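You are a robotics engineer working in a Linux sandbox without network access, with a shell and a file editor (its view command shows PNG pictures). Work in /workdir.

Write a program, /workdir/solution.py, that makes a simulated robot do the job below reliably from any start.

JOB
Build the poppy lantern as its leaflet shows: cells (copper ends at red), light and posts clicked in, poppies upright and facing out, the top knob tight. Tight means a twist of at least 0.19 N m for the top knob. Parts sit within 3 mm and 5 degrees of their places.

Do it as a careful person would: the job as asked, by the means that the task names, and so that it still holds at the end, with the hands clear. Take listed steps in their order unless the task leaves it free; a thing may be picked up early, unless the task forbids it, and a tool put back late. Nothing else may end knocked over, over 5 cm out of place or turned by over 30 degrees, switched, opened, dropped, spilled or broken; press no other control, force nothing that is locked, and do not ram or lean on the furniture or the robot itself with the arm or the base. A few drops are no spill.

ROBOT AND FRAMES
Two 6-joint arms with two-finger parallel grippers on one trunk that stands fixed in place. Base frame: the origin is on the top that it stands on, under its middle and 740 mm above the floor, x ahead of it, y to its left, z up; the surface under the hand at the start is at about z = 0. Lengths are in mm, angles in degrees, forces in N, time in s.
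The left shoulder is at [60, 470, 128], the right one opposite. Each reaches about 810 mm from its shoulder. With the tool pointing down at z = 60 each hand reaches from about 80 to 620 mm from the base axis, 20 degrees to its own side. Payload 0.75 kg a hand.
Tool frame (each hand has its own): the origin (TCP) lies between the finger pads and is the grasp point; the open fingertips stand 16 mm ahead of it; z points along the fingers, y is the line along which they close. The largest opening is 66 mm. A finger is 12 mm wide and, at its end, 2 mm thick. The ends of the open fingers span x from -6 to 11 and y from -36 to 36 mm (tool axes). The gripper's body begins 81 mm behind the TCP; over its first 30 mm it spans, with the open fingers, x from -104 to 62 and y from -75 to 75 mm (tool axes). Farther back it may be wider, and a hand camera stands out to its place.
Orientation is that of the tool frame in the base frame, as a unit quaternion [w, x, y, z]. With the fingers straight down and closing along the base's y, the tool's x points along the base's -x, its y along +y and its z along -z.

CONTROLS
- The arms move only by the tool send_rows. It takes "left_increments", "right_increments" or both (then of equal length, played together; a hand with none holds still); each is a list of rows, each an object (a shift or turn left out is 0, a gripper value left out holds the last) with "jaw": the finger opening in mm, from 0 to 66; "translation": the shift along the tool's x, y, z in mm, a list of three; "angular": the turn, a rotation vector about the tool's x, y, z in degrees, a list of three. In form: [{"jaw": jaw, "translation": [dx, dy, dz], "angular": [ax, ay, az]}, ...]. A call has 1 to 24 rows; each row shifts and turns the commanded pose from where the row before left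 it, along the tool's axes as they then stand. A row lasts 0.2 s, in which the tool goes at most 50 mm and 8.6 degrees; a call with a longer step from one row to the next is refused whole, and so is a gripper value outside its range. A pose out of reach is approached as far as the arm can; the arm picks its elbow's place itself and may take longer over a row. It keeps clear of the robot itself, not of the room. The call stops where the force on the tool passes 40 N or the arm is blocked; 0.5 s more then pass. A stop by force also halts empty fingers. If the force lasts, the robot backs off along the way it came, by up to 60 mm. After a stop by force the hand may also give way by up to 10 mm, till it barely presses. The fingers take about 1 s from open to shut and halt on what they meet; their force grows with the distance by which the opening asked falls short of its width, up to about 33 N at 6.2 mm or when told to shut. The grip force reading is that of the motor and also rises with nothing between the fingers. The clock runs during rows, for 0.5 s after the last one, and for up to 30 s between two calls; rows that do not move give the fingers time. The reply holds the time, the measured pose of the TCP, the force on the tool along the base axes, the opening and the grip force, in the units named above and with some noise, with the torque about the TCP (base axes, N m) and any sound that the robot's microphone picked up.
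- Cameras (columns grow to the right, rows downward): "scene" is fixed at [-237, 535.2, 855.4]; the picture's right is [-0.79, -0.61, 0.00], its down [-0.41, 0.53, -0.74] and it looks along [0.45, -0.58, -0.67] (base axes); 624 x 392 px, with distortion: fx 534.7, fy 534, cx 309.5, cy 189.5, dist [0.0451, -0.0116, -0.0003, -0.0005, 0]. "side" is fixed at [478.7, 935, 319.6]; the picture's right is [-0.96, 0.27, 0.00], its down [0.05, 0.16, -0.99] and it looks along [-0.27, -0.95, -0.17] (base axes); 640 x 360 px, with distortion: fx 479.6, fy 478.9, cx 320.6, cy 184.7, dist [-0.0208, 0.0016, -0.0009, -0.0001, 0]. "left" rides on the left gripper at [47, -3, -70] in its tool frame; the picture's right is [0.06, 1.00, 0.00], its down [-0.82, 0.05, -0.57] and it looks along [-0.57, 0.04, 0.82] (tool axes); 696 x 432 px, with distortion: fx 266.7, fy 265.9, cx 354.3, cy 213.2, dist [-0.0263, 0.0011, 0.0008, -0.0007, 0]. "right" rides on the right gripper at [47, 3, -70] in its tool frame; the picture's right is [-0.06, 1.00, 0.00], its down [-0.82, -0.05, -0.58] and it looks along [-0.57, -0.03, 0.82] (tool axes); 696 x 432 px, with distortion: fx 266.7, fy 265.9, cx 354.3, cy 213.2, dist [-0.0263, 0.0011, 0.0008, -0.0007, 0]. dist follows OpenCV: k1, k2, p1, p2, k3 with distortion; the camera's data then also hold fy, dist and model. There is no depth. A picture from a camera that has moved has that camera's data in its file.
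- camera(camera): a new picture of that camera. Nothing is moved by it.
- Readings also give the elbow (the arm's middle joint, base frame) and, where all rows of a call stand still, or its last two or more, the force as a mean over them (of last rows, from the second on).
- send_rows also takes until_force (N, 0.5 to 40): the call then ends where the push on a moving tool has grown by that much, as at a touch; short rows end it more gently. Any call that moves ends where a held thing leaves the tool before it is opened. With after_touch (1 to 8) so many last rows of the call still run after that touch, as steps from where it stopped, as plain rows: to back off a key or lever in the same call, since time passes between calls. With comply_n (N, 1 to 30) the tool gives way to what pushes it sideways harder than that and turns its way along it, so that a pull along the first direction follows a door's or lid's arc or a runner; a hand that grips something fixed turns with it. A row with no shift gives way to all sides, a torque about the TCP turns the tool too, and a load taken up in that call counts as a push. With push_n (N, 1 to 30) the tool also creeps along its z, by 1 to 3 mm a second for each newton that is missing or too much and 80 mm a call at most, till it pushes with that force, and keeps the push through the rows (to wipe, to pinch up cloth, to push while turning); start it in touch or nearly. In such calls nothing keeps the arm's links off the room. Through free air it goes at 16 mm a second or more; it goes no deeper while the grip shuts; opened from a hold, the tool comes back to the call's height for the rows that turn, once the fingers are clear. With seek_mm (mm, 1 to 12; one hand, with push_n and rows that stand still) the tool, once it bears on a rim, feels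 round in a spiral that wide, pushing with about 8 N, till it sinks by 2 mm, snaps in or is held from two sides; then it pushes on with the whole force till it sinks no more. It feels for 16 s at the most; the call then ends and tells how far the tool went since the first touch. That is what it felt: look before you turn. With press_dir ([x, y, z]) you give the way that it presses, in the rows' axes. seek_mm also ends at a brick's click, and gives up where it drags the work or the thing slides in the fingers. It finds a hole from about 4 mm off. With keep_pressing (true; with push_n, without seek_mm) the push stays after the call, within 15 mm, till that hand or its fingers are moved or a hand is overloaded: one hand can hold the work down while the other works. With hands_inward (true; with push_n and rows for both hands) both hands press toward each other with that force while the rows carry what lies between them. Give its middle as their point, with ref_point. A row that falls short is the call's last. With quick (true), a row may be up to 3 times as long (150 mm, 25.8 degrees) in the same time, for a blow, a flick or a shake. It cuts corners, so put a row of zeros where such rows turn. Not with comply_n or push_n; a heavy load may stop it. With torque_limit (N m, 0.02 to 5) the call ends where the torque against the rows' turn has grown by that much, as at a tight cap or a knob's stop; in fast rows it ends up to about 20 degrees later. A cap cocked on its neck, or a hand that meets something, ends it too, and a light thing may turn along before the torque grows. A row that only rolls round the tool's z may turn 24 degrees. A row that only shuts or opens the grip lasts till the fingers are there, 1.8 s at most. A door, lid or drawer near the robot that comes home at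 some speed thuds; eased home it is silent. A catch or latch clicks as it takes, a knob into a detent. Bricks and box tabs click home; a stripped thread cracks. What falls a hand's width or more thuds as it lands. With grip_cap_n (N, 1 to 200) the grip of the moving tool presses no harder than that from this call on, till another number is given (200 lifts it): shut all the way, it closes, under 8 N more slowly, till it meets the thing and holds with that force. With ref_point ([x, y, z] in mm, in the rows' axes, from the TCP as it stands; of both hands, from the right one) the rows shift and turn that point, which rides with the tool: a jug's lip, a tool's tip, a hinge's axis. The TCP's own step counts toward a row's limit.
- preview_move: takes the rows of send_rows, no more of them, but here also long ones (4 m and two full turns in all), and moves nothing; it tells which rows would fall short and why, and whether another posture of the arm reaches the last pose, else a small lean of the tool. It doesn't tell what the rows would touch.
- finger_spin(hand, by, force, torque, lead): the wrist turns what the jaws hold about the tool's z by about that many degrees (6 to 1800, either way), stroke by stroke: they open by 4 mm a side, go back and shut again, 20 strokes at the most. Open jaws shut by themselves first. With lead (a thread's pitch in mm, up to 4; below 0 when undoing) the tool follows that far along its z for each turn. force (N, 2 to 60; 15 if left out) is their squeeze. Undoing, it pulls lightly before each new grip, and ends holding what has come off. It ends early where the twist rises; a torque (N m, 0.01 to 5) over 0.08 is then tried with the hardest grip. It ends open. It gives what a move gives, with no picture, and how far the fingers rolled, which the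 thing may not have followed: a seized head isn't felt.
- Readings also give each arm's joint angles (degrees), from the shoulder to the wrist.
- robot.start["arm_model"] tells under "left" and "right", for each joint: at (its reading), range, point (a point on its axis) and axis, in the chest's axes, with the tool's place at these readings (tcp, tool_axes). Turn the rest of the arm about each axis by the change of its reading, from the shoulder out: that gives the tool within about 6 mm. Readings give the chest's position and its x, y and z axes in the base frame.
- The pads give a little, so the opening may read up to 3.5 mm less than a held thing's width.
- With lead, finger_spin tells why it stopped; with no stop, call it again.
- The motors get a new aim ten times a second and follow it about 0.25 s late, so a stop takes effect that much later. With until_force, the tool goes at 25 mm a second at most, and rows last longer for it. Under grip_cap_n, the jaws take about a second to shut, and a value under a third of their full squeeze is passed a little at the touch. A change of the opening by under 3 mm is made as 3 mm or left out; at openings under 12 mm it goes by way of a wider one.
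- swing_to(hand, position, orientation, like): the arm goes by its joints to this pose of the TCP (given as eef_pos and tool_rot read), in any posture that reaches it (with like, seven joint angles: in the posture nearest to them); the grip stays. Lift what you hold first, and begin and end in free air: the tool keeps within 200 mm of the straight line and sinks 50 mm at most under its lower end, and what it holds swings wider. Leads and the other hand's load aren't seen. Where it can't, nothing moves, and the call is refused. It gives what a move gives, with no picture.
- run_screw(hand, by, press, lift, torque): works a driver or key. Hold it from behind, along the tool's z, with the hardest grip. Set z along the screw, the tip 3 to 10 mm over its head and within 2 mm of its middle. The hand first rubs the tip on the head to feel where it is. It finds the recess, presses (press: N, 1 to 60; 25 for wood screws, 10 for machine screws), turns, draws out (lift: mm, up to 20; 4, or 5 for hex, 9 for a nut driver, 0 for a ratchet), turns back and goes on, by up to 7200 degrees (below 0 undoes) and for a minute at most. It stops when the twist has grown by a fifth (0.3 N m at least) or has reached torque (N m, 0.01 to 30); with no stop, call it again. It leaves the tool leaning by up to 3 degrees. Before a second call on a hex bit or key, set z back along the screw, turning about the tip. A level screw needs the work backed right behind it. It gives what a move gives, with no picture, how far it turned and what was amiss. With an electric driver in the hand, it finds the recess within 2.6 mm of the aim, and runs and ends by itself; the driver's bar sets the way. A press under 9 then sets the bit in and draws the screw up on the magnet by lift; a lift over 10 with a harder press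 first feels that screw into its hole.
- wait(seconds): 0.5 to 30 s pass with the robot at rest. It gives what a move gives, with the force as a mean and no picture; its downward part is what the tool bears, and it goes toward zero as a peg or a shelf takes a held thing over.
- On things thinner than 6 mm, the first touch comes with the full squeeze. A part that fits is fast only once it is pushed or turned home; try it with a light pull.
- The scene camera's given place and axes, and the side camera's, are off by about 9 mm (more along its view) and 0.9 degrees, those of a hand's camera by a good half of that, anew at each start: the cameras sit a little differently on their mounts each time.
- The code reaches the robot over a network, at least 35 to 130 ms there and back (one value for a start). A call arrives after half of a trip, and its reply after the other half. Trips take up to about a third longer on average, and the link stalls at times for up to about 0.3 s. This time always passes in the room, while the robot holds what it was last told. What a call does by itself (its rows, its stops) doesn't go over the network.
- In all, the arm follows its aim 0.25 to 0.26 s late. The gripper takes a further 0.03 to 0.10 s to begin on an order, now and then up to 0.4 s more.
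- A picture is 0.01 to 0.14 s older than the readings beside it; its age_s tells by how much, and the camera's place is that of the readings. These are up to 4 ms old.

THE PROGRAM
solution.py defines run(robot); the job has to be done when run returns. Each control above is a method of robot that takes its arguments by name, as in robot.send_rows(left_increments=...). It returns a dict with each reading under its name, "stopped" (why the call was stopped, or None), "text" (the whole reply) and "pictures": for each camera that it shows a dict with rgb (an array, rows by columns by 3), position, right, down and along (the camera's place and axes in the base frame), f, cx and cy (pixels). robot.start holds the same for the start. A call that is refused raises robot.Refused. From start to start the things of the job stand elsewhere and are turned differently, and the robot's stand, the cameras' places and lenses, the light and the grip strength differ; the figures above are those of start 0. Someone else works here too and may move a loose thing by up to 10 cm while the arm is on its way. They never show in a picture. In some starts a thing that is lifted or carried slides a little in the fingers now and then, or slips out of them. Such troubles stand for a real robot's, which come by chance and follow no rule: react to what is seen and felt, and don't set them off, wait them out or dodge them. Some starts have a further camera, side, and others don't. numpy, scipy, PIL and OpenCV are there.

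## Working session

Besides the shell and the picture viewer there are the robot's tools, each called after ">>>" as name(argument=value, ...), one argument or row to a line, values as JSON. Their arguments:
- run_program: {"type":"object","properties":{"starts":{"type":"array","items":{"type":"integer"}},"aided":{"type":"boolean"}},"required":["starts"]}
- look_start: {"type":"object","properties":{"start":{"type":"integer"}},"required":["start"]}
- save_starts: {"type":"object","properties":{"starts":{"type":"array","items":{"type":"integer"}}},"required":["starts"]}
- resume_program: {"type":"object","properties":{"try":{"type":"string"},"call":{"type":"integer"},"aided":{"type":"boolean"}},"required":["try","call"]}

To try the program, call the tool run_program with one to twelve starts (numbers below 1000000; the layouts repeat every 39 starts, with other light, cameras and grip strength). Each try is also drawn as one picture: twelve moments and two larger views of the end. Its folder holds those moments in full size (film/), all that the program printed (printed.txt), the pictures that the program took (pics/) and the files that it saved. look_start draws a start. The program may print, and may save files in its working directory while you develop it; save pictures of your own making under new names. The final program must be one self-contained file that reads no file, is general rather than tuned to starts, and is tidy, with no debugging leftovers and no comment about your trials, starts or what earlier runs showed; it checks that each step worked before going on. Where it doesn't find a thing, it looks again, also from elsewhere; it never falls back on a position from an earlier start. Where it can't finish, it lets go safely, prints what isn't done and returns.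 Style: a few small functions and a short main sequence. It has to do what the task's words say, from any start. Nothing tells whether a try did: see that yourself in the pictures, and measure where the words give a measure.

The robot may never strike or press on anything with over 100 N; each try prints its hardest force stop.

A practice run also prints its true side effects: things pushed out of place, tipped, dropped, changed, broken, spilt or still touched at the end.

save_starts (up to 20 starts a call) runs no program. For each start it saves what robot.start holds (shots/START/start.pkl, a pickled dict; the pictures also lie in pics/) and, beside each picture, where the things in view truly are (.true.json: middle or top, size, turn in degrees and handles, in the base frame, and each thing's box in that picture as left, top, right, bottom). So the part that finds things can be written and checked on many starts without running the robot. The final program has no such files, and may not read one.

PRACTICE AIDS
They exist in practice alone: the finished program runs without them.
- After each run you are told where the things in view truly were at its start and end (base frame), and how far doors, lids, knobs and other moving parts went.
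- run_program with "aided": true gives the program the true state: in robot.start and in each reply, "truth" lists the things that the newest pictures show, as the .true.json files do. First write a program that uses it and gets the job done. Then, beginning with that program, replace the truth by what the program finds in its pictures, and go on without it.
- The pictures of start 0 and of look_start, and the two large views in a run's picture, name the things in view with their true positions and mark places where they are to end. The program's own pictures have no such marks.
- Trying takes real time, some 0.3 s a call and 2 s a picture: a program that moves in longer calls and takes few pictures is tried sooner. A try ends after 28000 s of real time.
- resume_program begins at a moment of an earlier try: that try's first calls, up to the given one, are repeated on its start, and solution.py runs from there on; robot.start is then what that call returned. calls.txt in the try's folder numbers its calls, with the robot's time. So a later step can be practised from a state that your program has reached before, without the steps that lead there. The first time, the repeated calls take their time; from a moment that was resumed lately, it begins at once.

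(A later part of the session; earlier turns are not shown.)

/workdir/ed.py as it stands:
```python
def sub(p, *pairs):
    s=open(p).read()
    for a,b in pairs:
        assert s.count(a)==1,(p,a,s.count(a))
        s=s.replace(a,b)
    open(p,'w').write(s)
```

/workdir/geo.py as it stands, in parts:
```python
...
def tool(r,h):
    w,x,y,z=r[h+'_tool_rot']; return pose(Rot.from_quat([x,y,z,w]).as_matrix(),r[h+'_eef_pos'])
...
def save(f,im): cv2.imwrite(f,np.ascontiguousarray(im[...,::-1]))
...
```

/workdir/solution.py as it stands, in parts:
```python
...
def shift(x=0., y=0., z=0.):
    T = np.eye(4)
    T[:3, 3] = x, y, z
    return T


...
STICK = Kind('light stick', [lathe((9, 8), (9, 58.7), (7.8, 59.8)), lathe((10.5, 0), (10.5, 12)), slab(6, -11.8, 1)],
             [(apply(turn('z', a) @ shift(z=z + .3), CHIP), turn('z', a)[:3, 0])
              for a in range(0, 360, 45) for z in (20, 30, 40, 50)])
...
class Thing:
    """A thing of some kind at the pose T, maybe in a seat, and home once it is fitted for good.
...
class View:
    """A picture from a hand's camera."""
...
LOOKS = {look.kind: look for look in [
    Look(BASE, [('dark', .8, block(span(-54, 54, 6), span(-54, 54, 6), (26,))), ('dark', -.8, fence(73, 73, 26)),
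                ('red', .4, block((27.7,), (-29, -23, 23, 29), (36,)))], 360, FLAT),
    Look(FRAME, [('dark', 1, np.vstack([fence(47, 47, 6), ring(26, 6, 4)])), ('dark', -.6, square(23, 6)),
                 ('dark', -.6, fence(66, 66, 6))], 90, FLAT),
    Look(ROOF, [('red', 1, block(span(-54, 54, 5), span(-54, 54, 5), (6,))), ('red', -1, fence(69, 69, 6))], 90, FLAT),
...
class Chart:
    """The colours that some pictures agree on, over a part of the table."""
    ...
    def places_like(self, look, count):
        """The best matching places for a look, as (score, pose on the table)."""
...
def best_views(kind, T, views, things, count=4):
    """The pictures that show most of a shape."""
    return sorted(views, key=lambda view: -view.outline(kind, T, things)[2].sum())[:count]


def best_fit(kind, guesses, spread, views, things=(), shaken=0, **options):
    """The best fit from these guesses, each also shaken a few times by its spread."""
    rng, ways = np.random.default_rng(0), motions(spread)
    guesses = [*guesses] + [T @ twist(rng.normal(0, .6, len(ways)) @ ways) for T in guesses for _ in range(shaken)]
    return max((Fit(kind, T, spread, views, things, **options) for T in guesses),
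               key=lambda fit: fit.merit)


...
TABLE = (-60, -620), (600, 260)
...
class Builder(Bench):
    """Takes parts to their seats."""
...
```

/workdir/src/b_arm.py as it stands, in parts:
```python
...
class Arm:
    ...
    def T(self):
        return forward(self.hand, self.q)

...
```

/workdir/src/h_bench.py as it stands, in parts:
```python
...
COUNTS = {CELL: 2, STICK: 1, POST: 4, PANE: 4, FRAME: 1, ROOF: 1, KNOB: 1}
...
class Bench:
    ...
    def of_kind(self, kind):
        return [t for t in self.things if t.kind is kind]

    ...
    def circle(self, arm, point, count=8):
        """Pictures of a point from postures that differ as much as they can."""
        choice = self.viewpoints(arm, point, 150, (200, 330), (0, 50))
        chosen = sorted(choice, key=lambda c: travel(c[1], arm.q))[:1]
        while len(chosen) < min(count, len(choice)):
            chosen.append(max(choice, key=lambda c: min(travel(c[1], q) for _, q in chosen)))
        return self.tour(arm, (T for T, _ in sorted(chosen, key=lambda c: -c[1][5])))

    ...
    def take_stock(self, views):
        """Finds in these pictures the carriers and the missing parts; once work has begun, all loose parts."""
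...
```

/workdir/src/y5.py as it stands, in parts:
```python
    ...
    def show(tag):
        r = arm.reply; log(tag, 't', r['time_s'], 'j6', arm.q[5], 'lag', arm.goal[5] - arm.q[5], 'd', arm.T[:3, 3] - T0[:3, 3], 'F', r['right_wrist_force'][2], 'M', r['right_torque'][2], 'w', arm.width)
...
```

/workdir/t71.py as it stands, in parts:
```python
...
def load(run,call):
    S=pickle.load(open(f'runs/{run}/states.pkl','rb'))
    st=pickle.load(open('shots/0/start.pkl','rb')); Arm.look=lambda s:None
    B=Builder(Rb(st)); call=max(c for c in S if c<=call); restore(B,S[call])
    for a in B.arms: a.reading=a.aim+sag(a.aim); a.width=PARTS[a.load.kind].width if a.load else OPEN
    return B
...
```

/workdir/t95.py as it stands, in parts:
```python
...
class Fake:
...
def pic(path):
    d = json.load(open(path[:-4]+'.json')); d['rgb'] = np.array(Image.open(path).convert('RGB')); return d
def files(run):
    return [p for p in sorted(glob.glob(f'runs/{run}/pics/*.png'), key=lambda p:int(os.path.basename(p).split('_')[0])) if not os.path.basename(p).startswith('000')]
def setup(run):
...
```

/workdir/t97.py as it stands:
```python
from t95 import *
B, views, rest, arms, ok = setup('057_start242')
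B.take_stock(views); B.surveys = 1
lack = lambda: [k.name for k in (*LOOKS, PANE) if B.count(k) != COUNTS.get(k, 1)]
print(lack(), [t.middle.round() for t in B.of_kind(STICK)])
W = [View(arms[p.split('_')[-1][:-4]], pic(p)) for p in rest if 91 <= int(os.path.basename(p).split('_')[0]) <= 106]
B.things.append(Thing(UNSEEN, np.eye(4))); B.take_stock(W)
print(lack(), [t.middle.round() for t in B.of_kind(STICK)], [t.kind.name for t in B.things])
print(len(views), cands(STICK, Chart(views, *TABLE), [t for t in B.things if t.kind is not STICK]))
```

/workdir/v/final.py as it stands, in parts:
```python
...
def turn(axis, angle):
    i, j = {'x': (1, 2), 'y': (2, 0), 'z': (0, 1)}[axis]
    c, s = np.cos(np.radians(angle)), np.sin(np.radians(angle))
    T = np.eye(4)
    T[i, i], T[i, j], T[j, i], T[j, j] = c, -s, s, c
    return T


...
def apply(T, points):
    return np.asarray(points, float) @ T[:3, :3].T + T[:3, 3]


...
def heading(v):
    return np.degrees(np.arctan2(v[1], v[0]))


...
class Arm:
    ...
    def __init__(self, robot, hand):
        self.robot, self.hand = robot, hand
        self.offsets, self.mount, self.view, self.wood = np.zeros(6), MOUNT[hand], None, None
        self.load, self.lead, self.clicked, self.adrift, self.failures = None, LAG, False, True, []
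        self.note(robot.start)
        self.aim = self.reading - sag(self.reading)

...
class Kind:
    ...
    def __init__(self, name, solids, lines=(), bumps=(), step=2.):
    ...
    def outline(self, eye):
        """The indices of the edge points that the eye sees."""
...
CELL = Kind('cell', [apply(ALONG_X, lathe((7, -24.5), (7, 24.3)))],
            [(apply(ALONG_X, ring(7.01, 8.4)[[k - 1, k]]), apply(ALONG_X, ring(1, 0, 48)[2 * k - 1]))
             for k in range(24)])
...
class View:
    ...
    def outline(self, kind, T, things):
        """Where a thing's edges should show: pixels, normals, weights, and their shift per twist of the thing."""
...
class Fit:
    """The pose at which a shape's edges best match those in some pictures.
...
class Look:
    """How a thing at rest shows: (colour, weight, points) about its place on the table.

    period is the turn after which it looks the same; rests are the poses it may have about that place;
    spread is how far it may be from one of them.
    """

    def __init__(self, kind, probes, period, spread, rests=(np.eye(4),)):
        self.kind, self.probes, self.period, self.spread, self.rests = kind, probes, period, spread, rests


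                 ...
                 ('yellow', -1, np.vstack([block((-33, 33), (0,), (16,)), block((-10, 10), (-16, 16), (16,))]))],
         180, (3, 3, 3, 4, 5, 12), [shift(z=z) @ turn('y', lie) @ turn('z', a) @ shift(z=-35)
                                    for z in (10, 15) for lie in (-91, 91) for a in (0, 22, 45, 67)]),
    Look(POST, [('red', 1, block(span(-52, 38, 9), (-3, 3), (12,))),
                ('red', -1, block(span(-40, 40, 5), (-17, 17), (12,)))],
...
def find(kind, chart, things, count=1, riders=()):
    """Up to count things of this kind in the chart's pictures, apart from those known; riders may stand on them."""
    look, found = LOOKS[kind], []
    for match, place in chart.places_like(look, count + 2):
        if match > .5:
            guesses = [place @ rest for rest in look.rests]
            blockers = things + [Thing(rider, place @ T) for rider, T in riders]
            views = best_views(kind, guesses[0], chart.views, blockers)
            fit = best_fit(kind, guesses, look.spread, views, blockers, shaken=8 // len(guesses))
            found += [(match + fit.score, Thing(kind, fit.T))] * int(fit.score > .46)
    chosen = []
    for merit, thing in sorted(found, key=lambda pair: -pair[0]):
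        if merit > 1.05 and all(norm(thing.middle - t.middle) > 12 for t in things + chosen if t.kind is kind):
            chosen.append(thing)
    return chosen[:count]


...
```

```bash
cd /workdir; cp src_bak057/h_bench.py src/h_bench.py
sed -n 728,772p solution.py
cat > t99.py <<'E'
from t95 import *
ALL = {k.name: k for k in list(vars(S).values()) if isinstance(k, Kind)}
def cached(run):
    B = Builder(Fake()); F = files(run); hand = lambda p: p.split('_')[-1][:-4]; arms = {a.hand: a for a in B.arms}
    if not os.path.exists(f'v/cal_{run}.pkl'):
        B, views, rest, arms, ok = setup(run); B.take_stock(views)
        pickle.dump(dict(arms=[(a.offsets, a.mount, a.wood) for a in B.arms], things=[(t.kind.name, t.T) for t in B.things]), open(f'v/cal_{run}.pkl', 'wb'))
    c = pickle.load(open(f'v/cal_{run}.pkl', 'rb'))
    arms = {a.hand: a for a in B.arms}
    k = next(i for i,p in enumerate(F) if hand(p)=='left')
    down = lambda v: v.tool[2,2] < -.999 and abs(v.tool[2,3]-270) < 12
    for a in B.arms: a.width, a.offsets = 66, np.zeros(6)
    views = [v for v in (View(arms[hand(p)], pic(p)) for p in F[:7] + F[k:k+3]) if down(v)]
    for a, (o, m, w) in zip(B.arms, c['arms']): a.offsets, a.mount, a.wood = o, m, w
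    for v in views: v.place()
    B.things = [Thing(ALL[n], T) for n, T in c['things']]
    some = lambda a, b: [View(arms[hand(p)], pic(p)) for p in F if a <= int(os.path.basename(p).split('_')[0]) <= b]
    return B, views, some
def probe(views, others, kind=STICK):
    look, chart, s = LOOKS[kind], Chart(views, *TABLE), ''
    for match, place in chart.places_like(look, 3):
        if match > .5:
            guesses = [place @ rest for rest in look.rests]
            near = best_views(kind, guesses[0], views, others)
            fit = best_fit(kind, guesses, look.spread, near, others, shaken=8 // len(guesses))
            a = best_fit(kind, [fit.T], look.spread, near, others, shaken=8)
            b = best_fit(kind, guesses, look.spread, near, others, shaken=2)
            c = best_fit(kind, [place @ shift(x) @ rest for rest in look.rests for x in (-5, 0, 5)], look.spread, near, others)
            s += ' | %.2f @%d,%d: %.2f pol %.2f shk %.2f sh %.2f (%d)' % (match, *place[:2,3], fit.score, a.score, b.score, c.score, c.seen)
    return s
if sys.argv[0].endswith('t99.py'):
  for run in sys.argv[1:]:
    B, views, some = cached(run); others = [t for t in B.things if t.kind is not STICK]
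    print(run[4:], probe(views, others), flush=True)
    if run.endswith('242'):
        for a, b in (91, 106), (210, 242): print('  roam', probe(some(a, b), others), flush=True)
E
export OMP_NUM_THREADS=1 OPENBLAS_NUM_THREADS=1
(timeout 500 python t99.py 057_start242 057_start237 057_start238 057_start235 054_start220 > v/a.txt 2>&1 &) ; timeout 500 python t99.py 056_start227 043_start203 054_start217 054_start221 056_start230 043_start202 054_start219 > v/b.txt 2>&1; sleep 20; cat v/a.txt v/b.txt
```

```text
def motions(spread):
    """A spread, given for the six parts of a twist or as a list of twists, as such a list."""
    return np.diag(spread) if np.ndim(spread) == 1 else spread


class Fit:
    """The pose at which a shape's edges best match those in some pictures.

    spread is how far the guess may be off, in its own frame; slack is how far each camera's pose may be.
    """

    def __init__(self, kind, guess, spread, views, things=(), reaches=(8, 4, 2.5), slack=.5):
        prior = np.diag(np.tile(slack * np.array([1, 1, 1, .5, .5, .5]), 1 + len(views)) ** -2.)
        prior[:6, :6] = np.linalg.inv(motions(spread).T @ motions(spread))
        x = np.zeros(len(prior))
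        self.T, self.score, self.seen, self.sure = guess, 0, 0, prior[:6, :6]
        for reach in reaches:
            parts = []
            for k, view in enumerate(views):
                own = slice(6 + 6 * k, 12 + 6 * k)
                uv, normal, weight, moves = view.outline(kind, guess @ twist(x[:6]) @ twist(x[own]), things)
                if len(uv) > 5:
                    J = np.zeros((len(uv), len(x)))
                    J[:, :6] = J[:, own] = moves
                    parts.append((J, weight, *view.edges(uv, normal, reach)))
            if not parts:
                return
            J, weight, offset, strength = map(np.concatenate, zip(*parts))
            step = np.zeros(len(x))
            for blur in np.geomspace(reach / 2, max(.5, reach / 8), 8):
                near = strength * np.exp(-.5 * ((offset - (J @ step)[:, None]) / blur) ** 2)
                found = near.sum(1) + 1e-9
                pull = weight * found / (found + .25)
                weighted = J.T * pull / (2 * blur) ** 2
                H = weighted @ J + prior
                step = np.linalg.solve(H, weighted @ ((near * offset).sum(1) / found) - prior @ x)
            x += step
        self.T, self.score, self.seen = guess @ twist(x[:6]), pull.sum() / weight.sum(), weight.sum()
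        self.sure = np.linalg.inv(np.linalg.inv(H)[:6, :6])

    @property
    def merit(self):
        """How far the share of edges found lies beyond chance."""
        return (self.score - .35) * self.seen ** .5

start242  | 0.94 @-21,-326: 0.44 pol 0.45 shk 0.44 sh 0.44 (492) | 0.66 @177,250: 0.44 pol 0.44 shk 0.45 sh 0.44 (145)
  roam  | 0.71 @177,247: 0.49 pol 0.52 shk 0.50 sh 0.49 (55) | 0.65 @6,-317: 0.46 pol 0.46 shk 0.49 sh 0.46 (256)
  roam  | 0.88 @-21,-329: 0.53 pol 0.55 shk 0.58 sh 0.59 (208) | 0.59 @186,247: 0.36 pol 0.37 shk 0.38 sh 0.37 (392)
start237  | 0.90 @438,-428: 0.58 pol 0.61 shk 0.61 sh 0.58 (347) | 0.72 @180,259: 0.45 pol 0.47 shk 0.46 sh 0.45 (148)
start227  | 0.67 @129,-347: 0.51 pol 0.50 shk 0.58 sh 0.60 (493)
start203  | 1.00 @-15,-326: 0.67 pol 0.67 shk 0.67 sh 0.67 (476) | 0.72 @180,256: 0.48 pol 0.49 shk 0.48 sh 0.49 (149)
start217  | 0.89 @288,-359: 0.66 pol 0.66 shk 0.66 sh 0.66 (426) | 0.77 @231,250: 0.44 pol 0.45 shk 0.44 sh 0.49 (90)
start221  | 0.75 @207,-275: 0.59 pol 0.63 shk 0.59 sh 0.64 (443)
start230  | 0.81 @222,-383: 0.58 pol 0.58 shk 0.58 sh 0.58 (478)
start202  | 0.81 @255,-365: 0.60 pol 0.66 shk 0.66 sh 0.66 (383)
start219  | 1.00 @159,1: 0.59 pol 0.68 shk 0.65 sh 0.68 (433)
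```

```bash
cd /workdir; cat > t100.py <<'E'
from t99 import *
B, views, some = cached('057_start242'); others = [t for t in B.things if t.kind is not STICK]
true, = B.of_kind(STICK)
rows = []
for vs in views, some(91, 106):
    near = best_views(STICK, true.T, vs, others); tiles = []
    for v in near:
        uv, n, w, _ = v.outline(STICK, true.T, others)
        f = Fit(STICK, true.T, (3,3,3,4,5,12), [v], others) if len(uv) > 5 else None
        print(vs.index(v), len(uv), w.sum().round(), f and (round(f.score,2), apply(f.T, STICK.middle).round(1)))
        if len(uv) == 0: tiles.append(np.zeros((320,320,3),np.uint8)); continue
        c = uv.mean(0).round().astype(int); im = cv2.copyMakeBorder(v.rgb, 40,40,40,40, cv2.BORDER_CONSTANT)[c[1]:c[1]+80, c[0]:c[0]+80]
        im = cv2.resize(im, None, fx=4, fy=4, interpolation=cv2.INTER_CUBIC)
        for p in (uv - c + 40.5) * 4: cv2.circle(im, tuple(p.round().astype(int)), 0, (255,0,255), -1)
        tiles.append(im)
    rows.append(np.hstack(tiles))
Image.fromarray(np.vstack(rows)).save('v/m.png')
E
python t100.py
```

```text
Traceback (most recent call last):
  File "/workdir/t100.py", line 3, in <module>
    true, = B.of_kind(STICK)
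    ^^^^^
ValueError: not enough values to unpack (expected 1, got 0)
```

View /workdir/v/m.png

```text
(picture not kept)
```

```bash
cd /workdir; python - <<'E'
from ed import sub
sub('t100.py', ("true, = B.of_kind(STICK)", "true, = find(STICK, Chart(views[:6]+views[7:], *TABLE), others); print(true.middle)"))
E
python t100.py
```

```text
Traceback (most recent call last):
  File "/workdir/t100.py", line 3, in <module>
    true, = find(STICK, Chart(views[:6]+views[7:], *TABLE), others); print(true.middle)
    ^^^^^
ValueError: not enough values to unpack (expected 1, got 0)
```

View /workdir/v/m.png

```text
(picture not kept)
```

```bash
cd /workdir; python - <<'E'
from ed import sub
sub('t100.py', ("true, = find(STICK, Chart(views[:6]+views[7:], *TABLE), others); print(true.middle)", """best = best_fit(STICK, [shift(-8,-322,9) @ turn('z', 16) @ turn('y', l) @ turn('z', a) @ shift(z=-24) for l in (-91,91) for a in (0,22,45,67)], (3,3,3,4,5,12), best_views(STICK, shift(-8,-322,9), views, others), others)
true = Thing(STICK, best.T); print(best.score, true.middle, true.T[:3,2])
for m, p in Chart(views, *TABLE).places_like(LOOKS[STICK], 1): print(m, p[:2,3], heading(p[:2,0]))"""))
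E
rm v/m.png; python t100.py
```

```text
0.6574567554691672 [  -7.51 -322.04    8.25] [-0.96 -0.28 -0.03]
0.9380372 [ -21. -326.] 32.0
1 186 142.0 (np.float64(0.67), array([  -7.7, -321.7,    8.6]))
0 215 134.0 (np.float64(0.66), array([  -8.7, -321.8,    8.1]))
6 210 120.0 (np.float64(0.67), array([  -7.7, -322.5,    7.5]))
5 184 89.0 (np.float64(0.65), array([  -7.7, -322.3,    6.9]))
2 116 80.0 (np.float64(0.66), array([  -7.3, -323.1,    7. ]))
1 93 55.0 (np.float64(0.66), array([  -8.5, -321.7,    9.5]))
0 43 30.0 (np.float64(0.64), array([  -8.4, -323.2,    8.8]))
3 0 0.0 None
```

View /workdir/v/m.png

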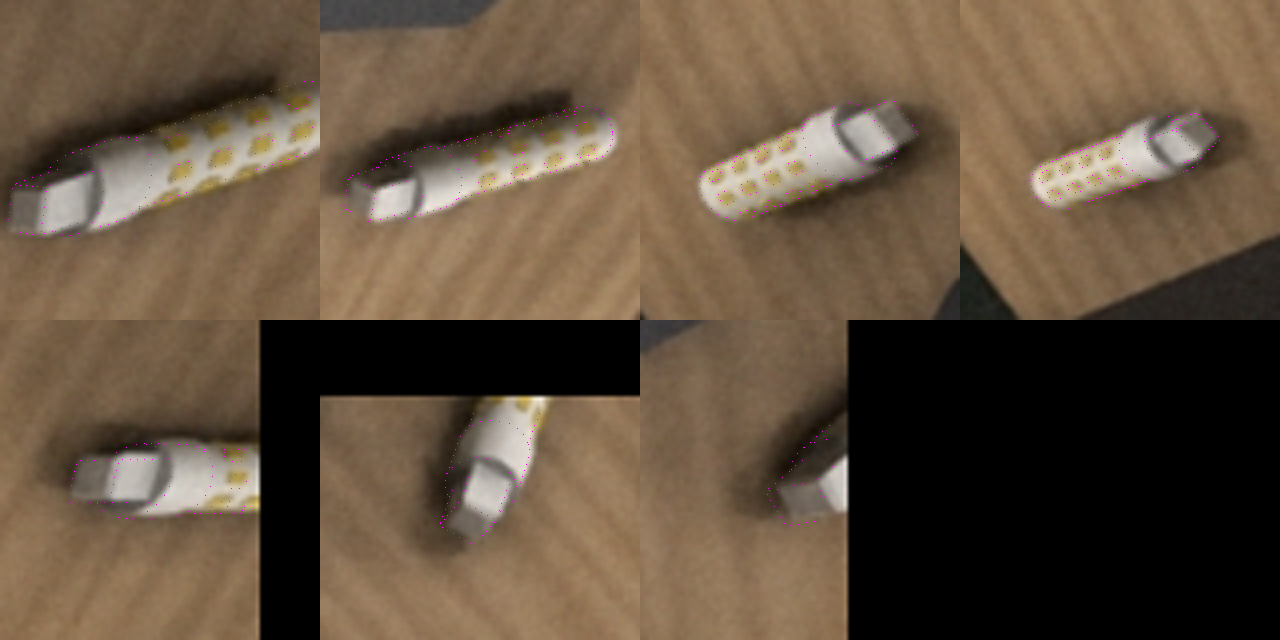

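```bash
cd /workdir; cat > t101.py <<'E'
from t99 import *
import time
def probe2(views, things):
    chart, s = Chart(views, *TABLE), ''
    for kind in STICK, CELL:
        look, others = LOOKS[kind], [t for t in things if t.kind is not kind]; s += ' |' + kind.name[:4]
        for match, place in chart.places_like(look, COUNTS[kind] + 2):
            if match > .5:
                guesses = [place @ rest for rest in look.rests]
                near = best_views(kind, guesses[0], views, others)
                fit = best_fit(kind, guesses, look.spread, near, others, shaken=8 // len(guesses))
                s += ' %.2f@%d,%d:%.2f' % (match, *place[:2,3], fit.score)
                if kind is STICK:
                    t = time.time(); c = best_fit(kind, [place @ turn('z', yaw) @ rest for rest in look.rests for yaw in (-12, 0, 12)], look.spread, near, others)
                    s += '>%.2f' % c.score
    return s
ROAMS = {'057_start242': [(91, 106), (210, 242)], '057_start243': [(124, 150)]}
for run in sys.argv[1:]:
    B, views, some = cached(run)
    print(run[9:], probe2(views, B.things), flush=True)
    for a, b in ROAMS.get(run, ()): print('  roam', probe2(some(a, b), B.things), flush=True)
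E
export OMP_NUM_THREADS=1 OPENBLAS_NUM_THREADS=1
A=$(cd runs; ls -d 057_* 054_* | sort -r); Bq=$(cd runs; ls -d 056_* 043_*); timeout 560 python t101.py $A > v/a.txt 2>&1 & timeout 560 python t101.py $Bq > v/b.txt 2>&1; wait; cat v/a.txt v/b.txt
```

```text
243  |ligh 0.92@156,-296:0.62>0.62 |cell 0.98@117,-215:0.71 0.88@294,-239:0.67
  roam  |ligh 0.63@156,-296:0.55>0.55 |cell 0.66@297,-242:0.62
242  |ligh 0.94@-21,-326:0.44>0.65 0.66@177,250:0.44>0.44 |cell 0.96@117,-290:0.65 0.85@240,-284:0.70
  roam  |ligh 0.71@177,247:0.49>0.49 0.65@6,-317:0.46>0.52 |cell 1.05@117,-293:0.66 1.00@240,-284:0.69
  roam  |ligh 0.88@-21,-329:0.53>0.53 0.59@186,247:0.36>0.38 |cell 0.57@78,-140:0.00
241  |ligh 0.74@255,-365:0.54>0.54 |cell 1.06@138,-86:0.67 0.87@246,-206:0.67
240  |ligh 0.92@168,-137:0.71>0.71 |cell 0.83@237,-194:0.71 0.81@195,-182:0.71
239  |ligh 1.03@411,-371:0.69>0.69 |cell 1.04@186,-212:0.74 1.01@213,-149:0.69
238  |ligh 0.96@426,-257:0.71>0.71 0.74@231,250:0.39>0.42 |cell 0.98@264,-236:0.69 0.89@126,-251:0.70
237  |ligh 0.90@438,-428:0.58>0.58 0.72@180,259:0.45>0.48 |cell 0.98@57,-263:0.69 0.87@243,-281:0.70
236  |ligh 0.92@330,-413:0.68>0.68 |cell 0.97@180,-44:0.72 0.90@288,-251:0.74
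235  |ligh 1.02@153,-125:0.68>0.68 0.73@192,202:0.33>0.34 |cell 1.04@48,-176:0.63 0.79@243,-353:0.68 0.69@234,229:0.52 0.57@243,-329:0.56
234  |ligh 0.99@399,-221:0.68>0.68 |cell 1.06@93,-110:0.70 1.00@126,-311:0.73
225  |ligh 0.84@216,-365:0.67>0.67 |cell 1.01@138,-242:0.72 0.98@255,-206:0.66
224  |ligh 0.94@81,-77:0.61>0.61 |cell 1.03@102,-218:0.75 1.01@288,-203:0.67
223  |ligh 1.01@414,-386:0.54>0.54 |cell 0.92@153,-188:0.66 0.89@270,-248:0.73
222  |ligh 1.03@114,-218:0.69>0.69 |cell 1.04@72,-149:0.77 1.02@297,-191:0.70
221  |ligh 0.75@207,-275:0.59>0.63 |cell 1.04@126,-158:0.62 0.97@363,-167:0.69
220  |ligh 0.89@228,-311:0.54>0.54 |cell 0.98@138,-185:0.61 0.87@258,-194:0.70
219  |ligh 1.00@159,1:0.59>0.59 |cell 1.01@138,-116:0.69 0.85@255,-182:0.75
217  |ligh 0.89@288,-359:0.66>0.66 0.77@231,250:0.44>0.44 |cell 0.98@180,-263:0.71 0.86@303,-314:0.70
200  |ligh 1.14@414,-374:0.71>0.71 |cell 1.04@216,-149:0.70 1.02@189,-212:0.74
201  |ligh 0.90@168,-137:0.71>0.71 |cell 0.82@195,-185:0.71 0.81@237,-194:0.70
202  |ligh 0.81@255,-365:0.60>0.60 |cell 1.06@138,-86:0.67 0.87@246,-206:0.68
203  |ligh 1.00@-15,-326:0.67>0.67 0.72@180,256:0.48>0.48 |cell 0.98@117,-293:0.70 0.87@240,-284:0.72
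204  |ligh 0.98@156,-296:0.66>0.66 |cell 1.00@120,-215:0.73 0.91@297,-239:0.72
205  |ligh 0.95@189,-383:0.65>0.65 |cell 0.87@237,-188:0.72 0.85@279,-188:0.72
206  |ligh 0.98@78,-86:0.68>0.68 |cell 1.01@156,-155:0.73 0.81@228,-218:0.73
207  |ligh 0.80@375,-392:0.67>0.67 |cell 1.04@276,-167:0.71 0.99@120,-245:0.73
226  |ligh 0.81@201,-341:0.64>0.64 |cell 1.06@102,-155:0.74 0.90@348,-200:0.66
227  |ligh 0.67@129,-347:0.51>0.51 |cell 0.94@93,-146:0.63 0.75@192,-239:0.69
228  |ligh 0.90@228,-389:0.60>0.60 |cell 0.98@132,-188:0.71 0.89@285,-242:0.74
229  |ligh 0.87@243,-314:0.69>0.69 |cell 1.06@111,-170:0.71 0.88@225,-212:0.73
230  |ligh 0.81@222,-383:0.58>0.58 |cell 0.99@183,-206:0.63 0.88@243,-230:0.62 0.50@216,-203:0.36
231  |ligh 0.87@144,-23:0.66>0.66 |cell 0.99@177,-185:0.73 0.80@255,-278:0.72
232  |ligh 0.89@102,-263:0.49>0.49 |cell 1.03@171,-275:0.60 1.01@78,-107:0.61
233  |ligh 0.83@321,-344:0.70>0.70 0.71@186,205:0.48>0.48 |cell 1.04@81,-200:0.70 1.00@126,-320:0.69 0.63@234,229:0.54
```

```bash
cd /workdir; cat > t102.py <<'E'
from t99 import *
import time
def probe2(views, things):
    chart, s, kind = Chart(views, *TABLE), '', STICK
    look, others = LOOKS[kind], [t for t in things if t.kind is not kind]
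    for match, place in chart.places_like(look, COUNTS[kind] + 2):
        if match > .5:
            near = best_views(kind, place @ look.rests[0], views, others)
            t = time.time(); a = best_fit(kind, [place @ turn('z', yaw) @ shift(x) @ rest for rest in look.rests for yaw in (-12, 0, 12) for x in (-5, 0, 5)], look.spread, near, others)
            t1 = time.time(); b = best_fit(kind, [place @ turn('z', yaw) @ shift(x) @ rest for rest in look.rests for yaw, x in ((0, 0), (-12, 0), (12, 0), (0, -5), (0, 5))], look.spread, near, others)
            s += ' | %.2f@%d,%d: %.2f %.2f (%.0fs)' % (match, *place[:2,3], a.score, b.score, t1 - t)
    return s
ROAMS = {'057_start242': [(91, 106), (210, 242)], '057_start243': [(124, 150)]}
for run in sys.argv[1:]:
    B, views, some = cached(run)
    print(run[9:], probe2(views, B.things), flush=True)
    for a, b in ROAMS.get(run, ()): print('  roam', probe2(some(a, b), B.things), flush=True)
E
export OMP_NUM_THREADS=1 OPENBLAS_NUM_THREADS=1
timeout 560 python t102.py 057_start24{1,2,3} 057_start23{5,7,8} 054_start217 > v/a.txt 2>&1 & timeout 560 python t102.py 056_start2{27,28,30,32,33} 054_start2{19,20,21,23} 043_start203 > v/b.txt 2>&1; wait; cat v/a.txt v/b.txt
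```

```text
241  | 0.74@255,-365: 0.60 0.60 (11s)
242  | 0.94@-21,-326: 0.66 0.65 (10s) | 0.66@177,250: 0.47 0.44 (10s)
  roam  | 0.71@177,247: 0.49 0.49 (8s) | 0.65@6,-317: 0.53 0.52 (8s)
  roam  | 0.88@-21,-329: 0.59 0.59 (8s) | 0.59@186,247: 0.39 0.38 (11s)
243  | 0.92@156,-296: 0.63 0.63 (11s)
  roam  | 0.63@156,-296: 0.55 0.55 (11s)
235  | 1.02@153,-125: 0.68 0.68 (9s) | 0.73@192,202: 0.35 0.34 (9s)
237  | 0.90@438,-428: 0.59 0.58 (10s) | 0.72@180,259: 0.48 0.48 (8s)
238  | 0.96@426,-257: 0.71 0.71 (11s) | 0.74@231,250: 0.42 0.42 (10s)
217  | 0.89@288,-359: 0.66 0.66 (11s) | 0.77@231,250: 0.49 0.49 (9s)
227  | 0.67@129,-347: 0.63 0.60 (11s)
228  | 0.90@228,-389: 0.65 0.65 (11s)
230  | 0.81@222,-383: 0.58 0.58 (12s)
232  | 0.89@102,-263: 0.59 0.59 (12s)
233  | 0.83@321,-344: 0.71 0.71 (11s) | 0.71@186,205: 0.48 0.48 (10s)
219  | 1.00@159,1: 0.68 0.68 (11s)
220  | 0.89@228,-311: 0.67 0.67 (11s)
221  | 0.75@207,-275: 0.64 0.64 (10s)
223  | 1.01@414,-386: 0.66 0.66 (9s)
203  | 1.00@-15,-326: 0.67 0.67 (10s) | 0.72@180,256: 0.49 0.49 (9s)
```

```bash
cd /workdir; python - <<'E'
from ed import sub
sub('src/f_find.py',
 ('''    spread is how far it may be from one of them.
''', '''    spread is how far it may be from one of them; least is the share of its edges that has to show.
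'''),
 ('''    def __init__(self, kind, probes, period, spread, rests=(np.eye(4),)):
        self.kind, self.probes, self.period, self.spread, self.rests = kind, probes, period, spread, rests
''', '''    def __init__(self, kind, probes, period, spread, rests=(np.eye(4),), least=.46):
        self.kind, self.probes, self.period = kind, probes, period
        self.spread, self.rests, self.least = spread, rests, least
'''),
 ('''         180, (3, 3, 3, 4, 5, 12), [shift(z=z) @ turn('y', lie) @ turn('z', a) @ shift(z=-35)
                                    for z in (10, 15) for lie in (-91, 91) for a in (0, 22, 45, 67)]),
''', '''         180, (3, 3, 3, 4, 5, 12), [turn('z', yaw) @ shift(x, 0, z) @ turn('y', lie) @ turn('z', a) @ shift(z=-35)
                                    for yaw, x in ((0, 0), (-12, 0), (12, 0), (0, -5), (0, 5))
                                    for z in (10, 15) for lie in (-91, 91) for a in (0, 22, 45, 67)], .53),
'''),
 ("int(fit.score > .46)", "int(fit.score > look.least)"))
E
python final.py /workdir/final_v5.py; diff final_v4.py final_v5.py; MOD=final_v5 python t97.py
```

```text
1854 lines; long: []
never read: ['_', '__init__', 'run']
dev words: []
165c165
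<             raise Trouble(f'the {self.hand} arm could not follow')
---
>             raise Trouble(f"the {self.hand} arm was halted ({self.reply['stopped'] or 'a row fell short'})")
789c789
<     spread is how far it may be from one of them.
---
>     spread is how far it may be from one of them; least is the share of its edges that has to show.
792,793c792,794
<     def __init__(self, kind, probes, period, spread, rests=(np.eye(4),)):
<         self.kind, self.probes, self.period, self.spread, self.rests = kind, probes, period, spread, rests
---
>     def __init__(self, kind, probes, period, spread, rests=(np.eye(4),), least=.46):
>         self.kind, self.probes, self.period = kind, probes, period
>         self.spread, self.rests, self.least = spread, rests, least
811,812c812,814
<          180, (3, 3, 3, 4, 5, 12), [shift(z=z) @ turn('y', lie) @ turn('z', a) @ shift(z=-35)
<                                     for z in (10, 15) for lie in (-91, 91) for a in (0, 22, 45, 67)]),
---
>          180, (3, 3, 3, 4, 5, 12), [turn('z', yaw) @ shift(x, 0, z) @ turn('y', lie) @ turn('z', a) @ shift(z=-35)
>                                     for yaw, x in ((0, 0), (-12, 0), (12, 0), (0, -5), (0, 5))
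>                                     for z in (10, 15) for lie in (-91, 91) for a in (0, 22, 45, 67)], .53),
905c907
<             found += [(match + fit.score, Thing(kind, fit.T))] * int(fit.score > .46)
---
>             found += [(match + fit.score, Thing(kind, fit.T))] * int(fit.score > look.least)
[] [array([  -8., -322.,    9.])]
['light stick'] [] ['wall', 'beyond', 'base', 'stand', 'rack', 'leaflet', 'post', 'post', 'post', 'post', 'pane', 'pane', 'pane', 'pane', 'roof', 'top frame', 'knob', 'cell', 'cell']
10 [(0.97, 0.65, 482, array([  -8., -322.,    8.])), (0.66, 0.44, 145, array([177., 248.,  11.])), (0.4, 0.37, 450, array([ 219., -277.,   11.])), (0.4, 0.34, 449, array([ 219., -297.,   12.]))]
```

```bash
cd /workdir; cp final_v5.py solution.py; python -c "import solution"
```

```text
(no output)
```

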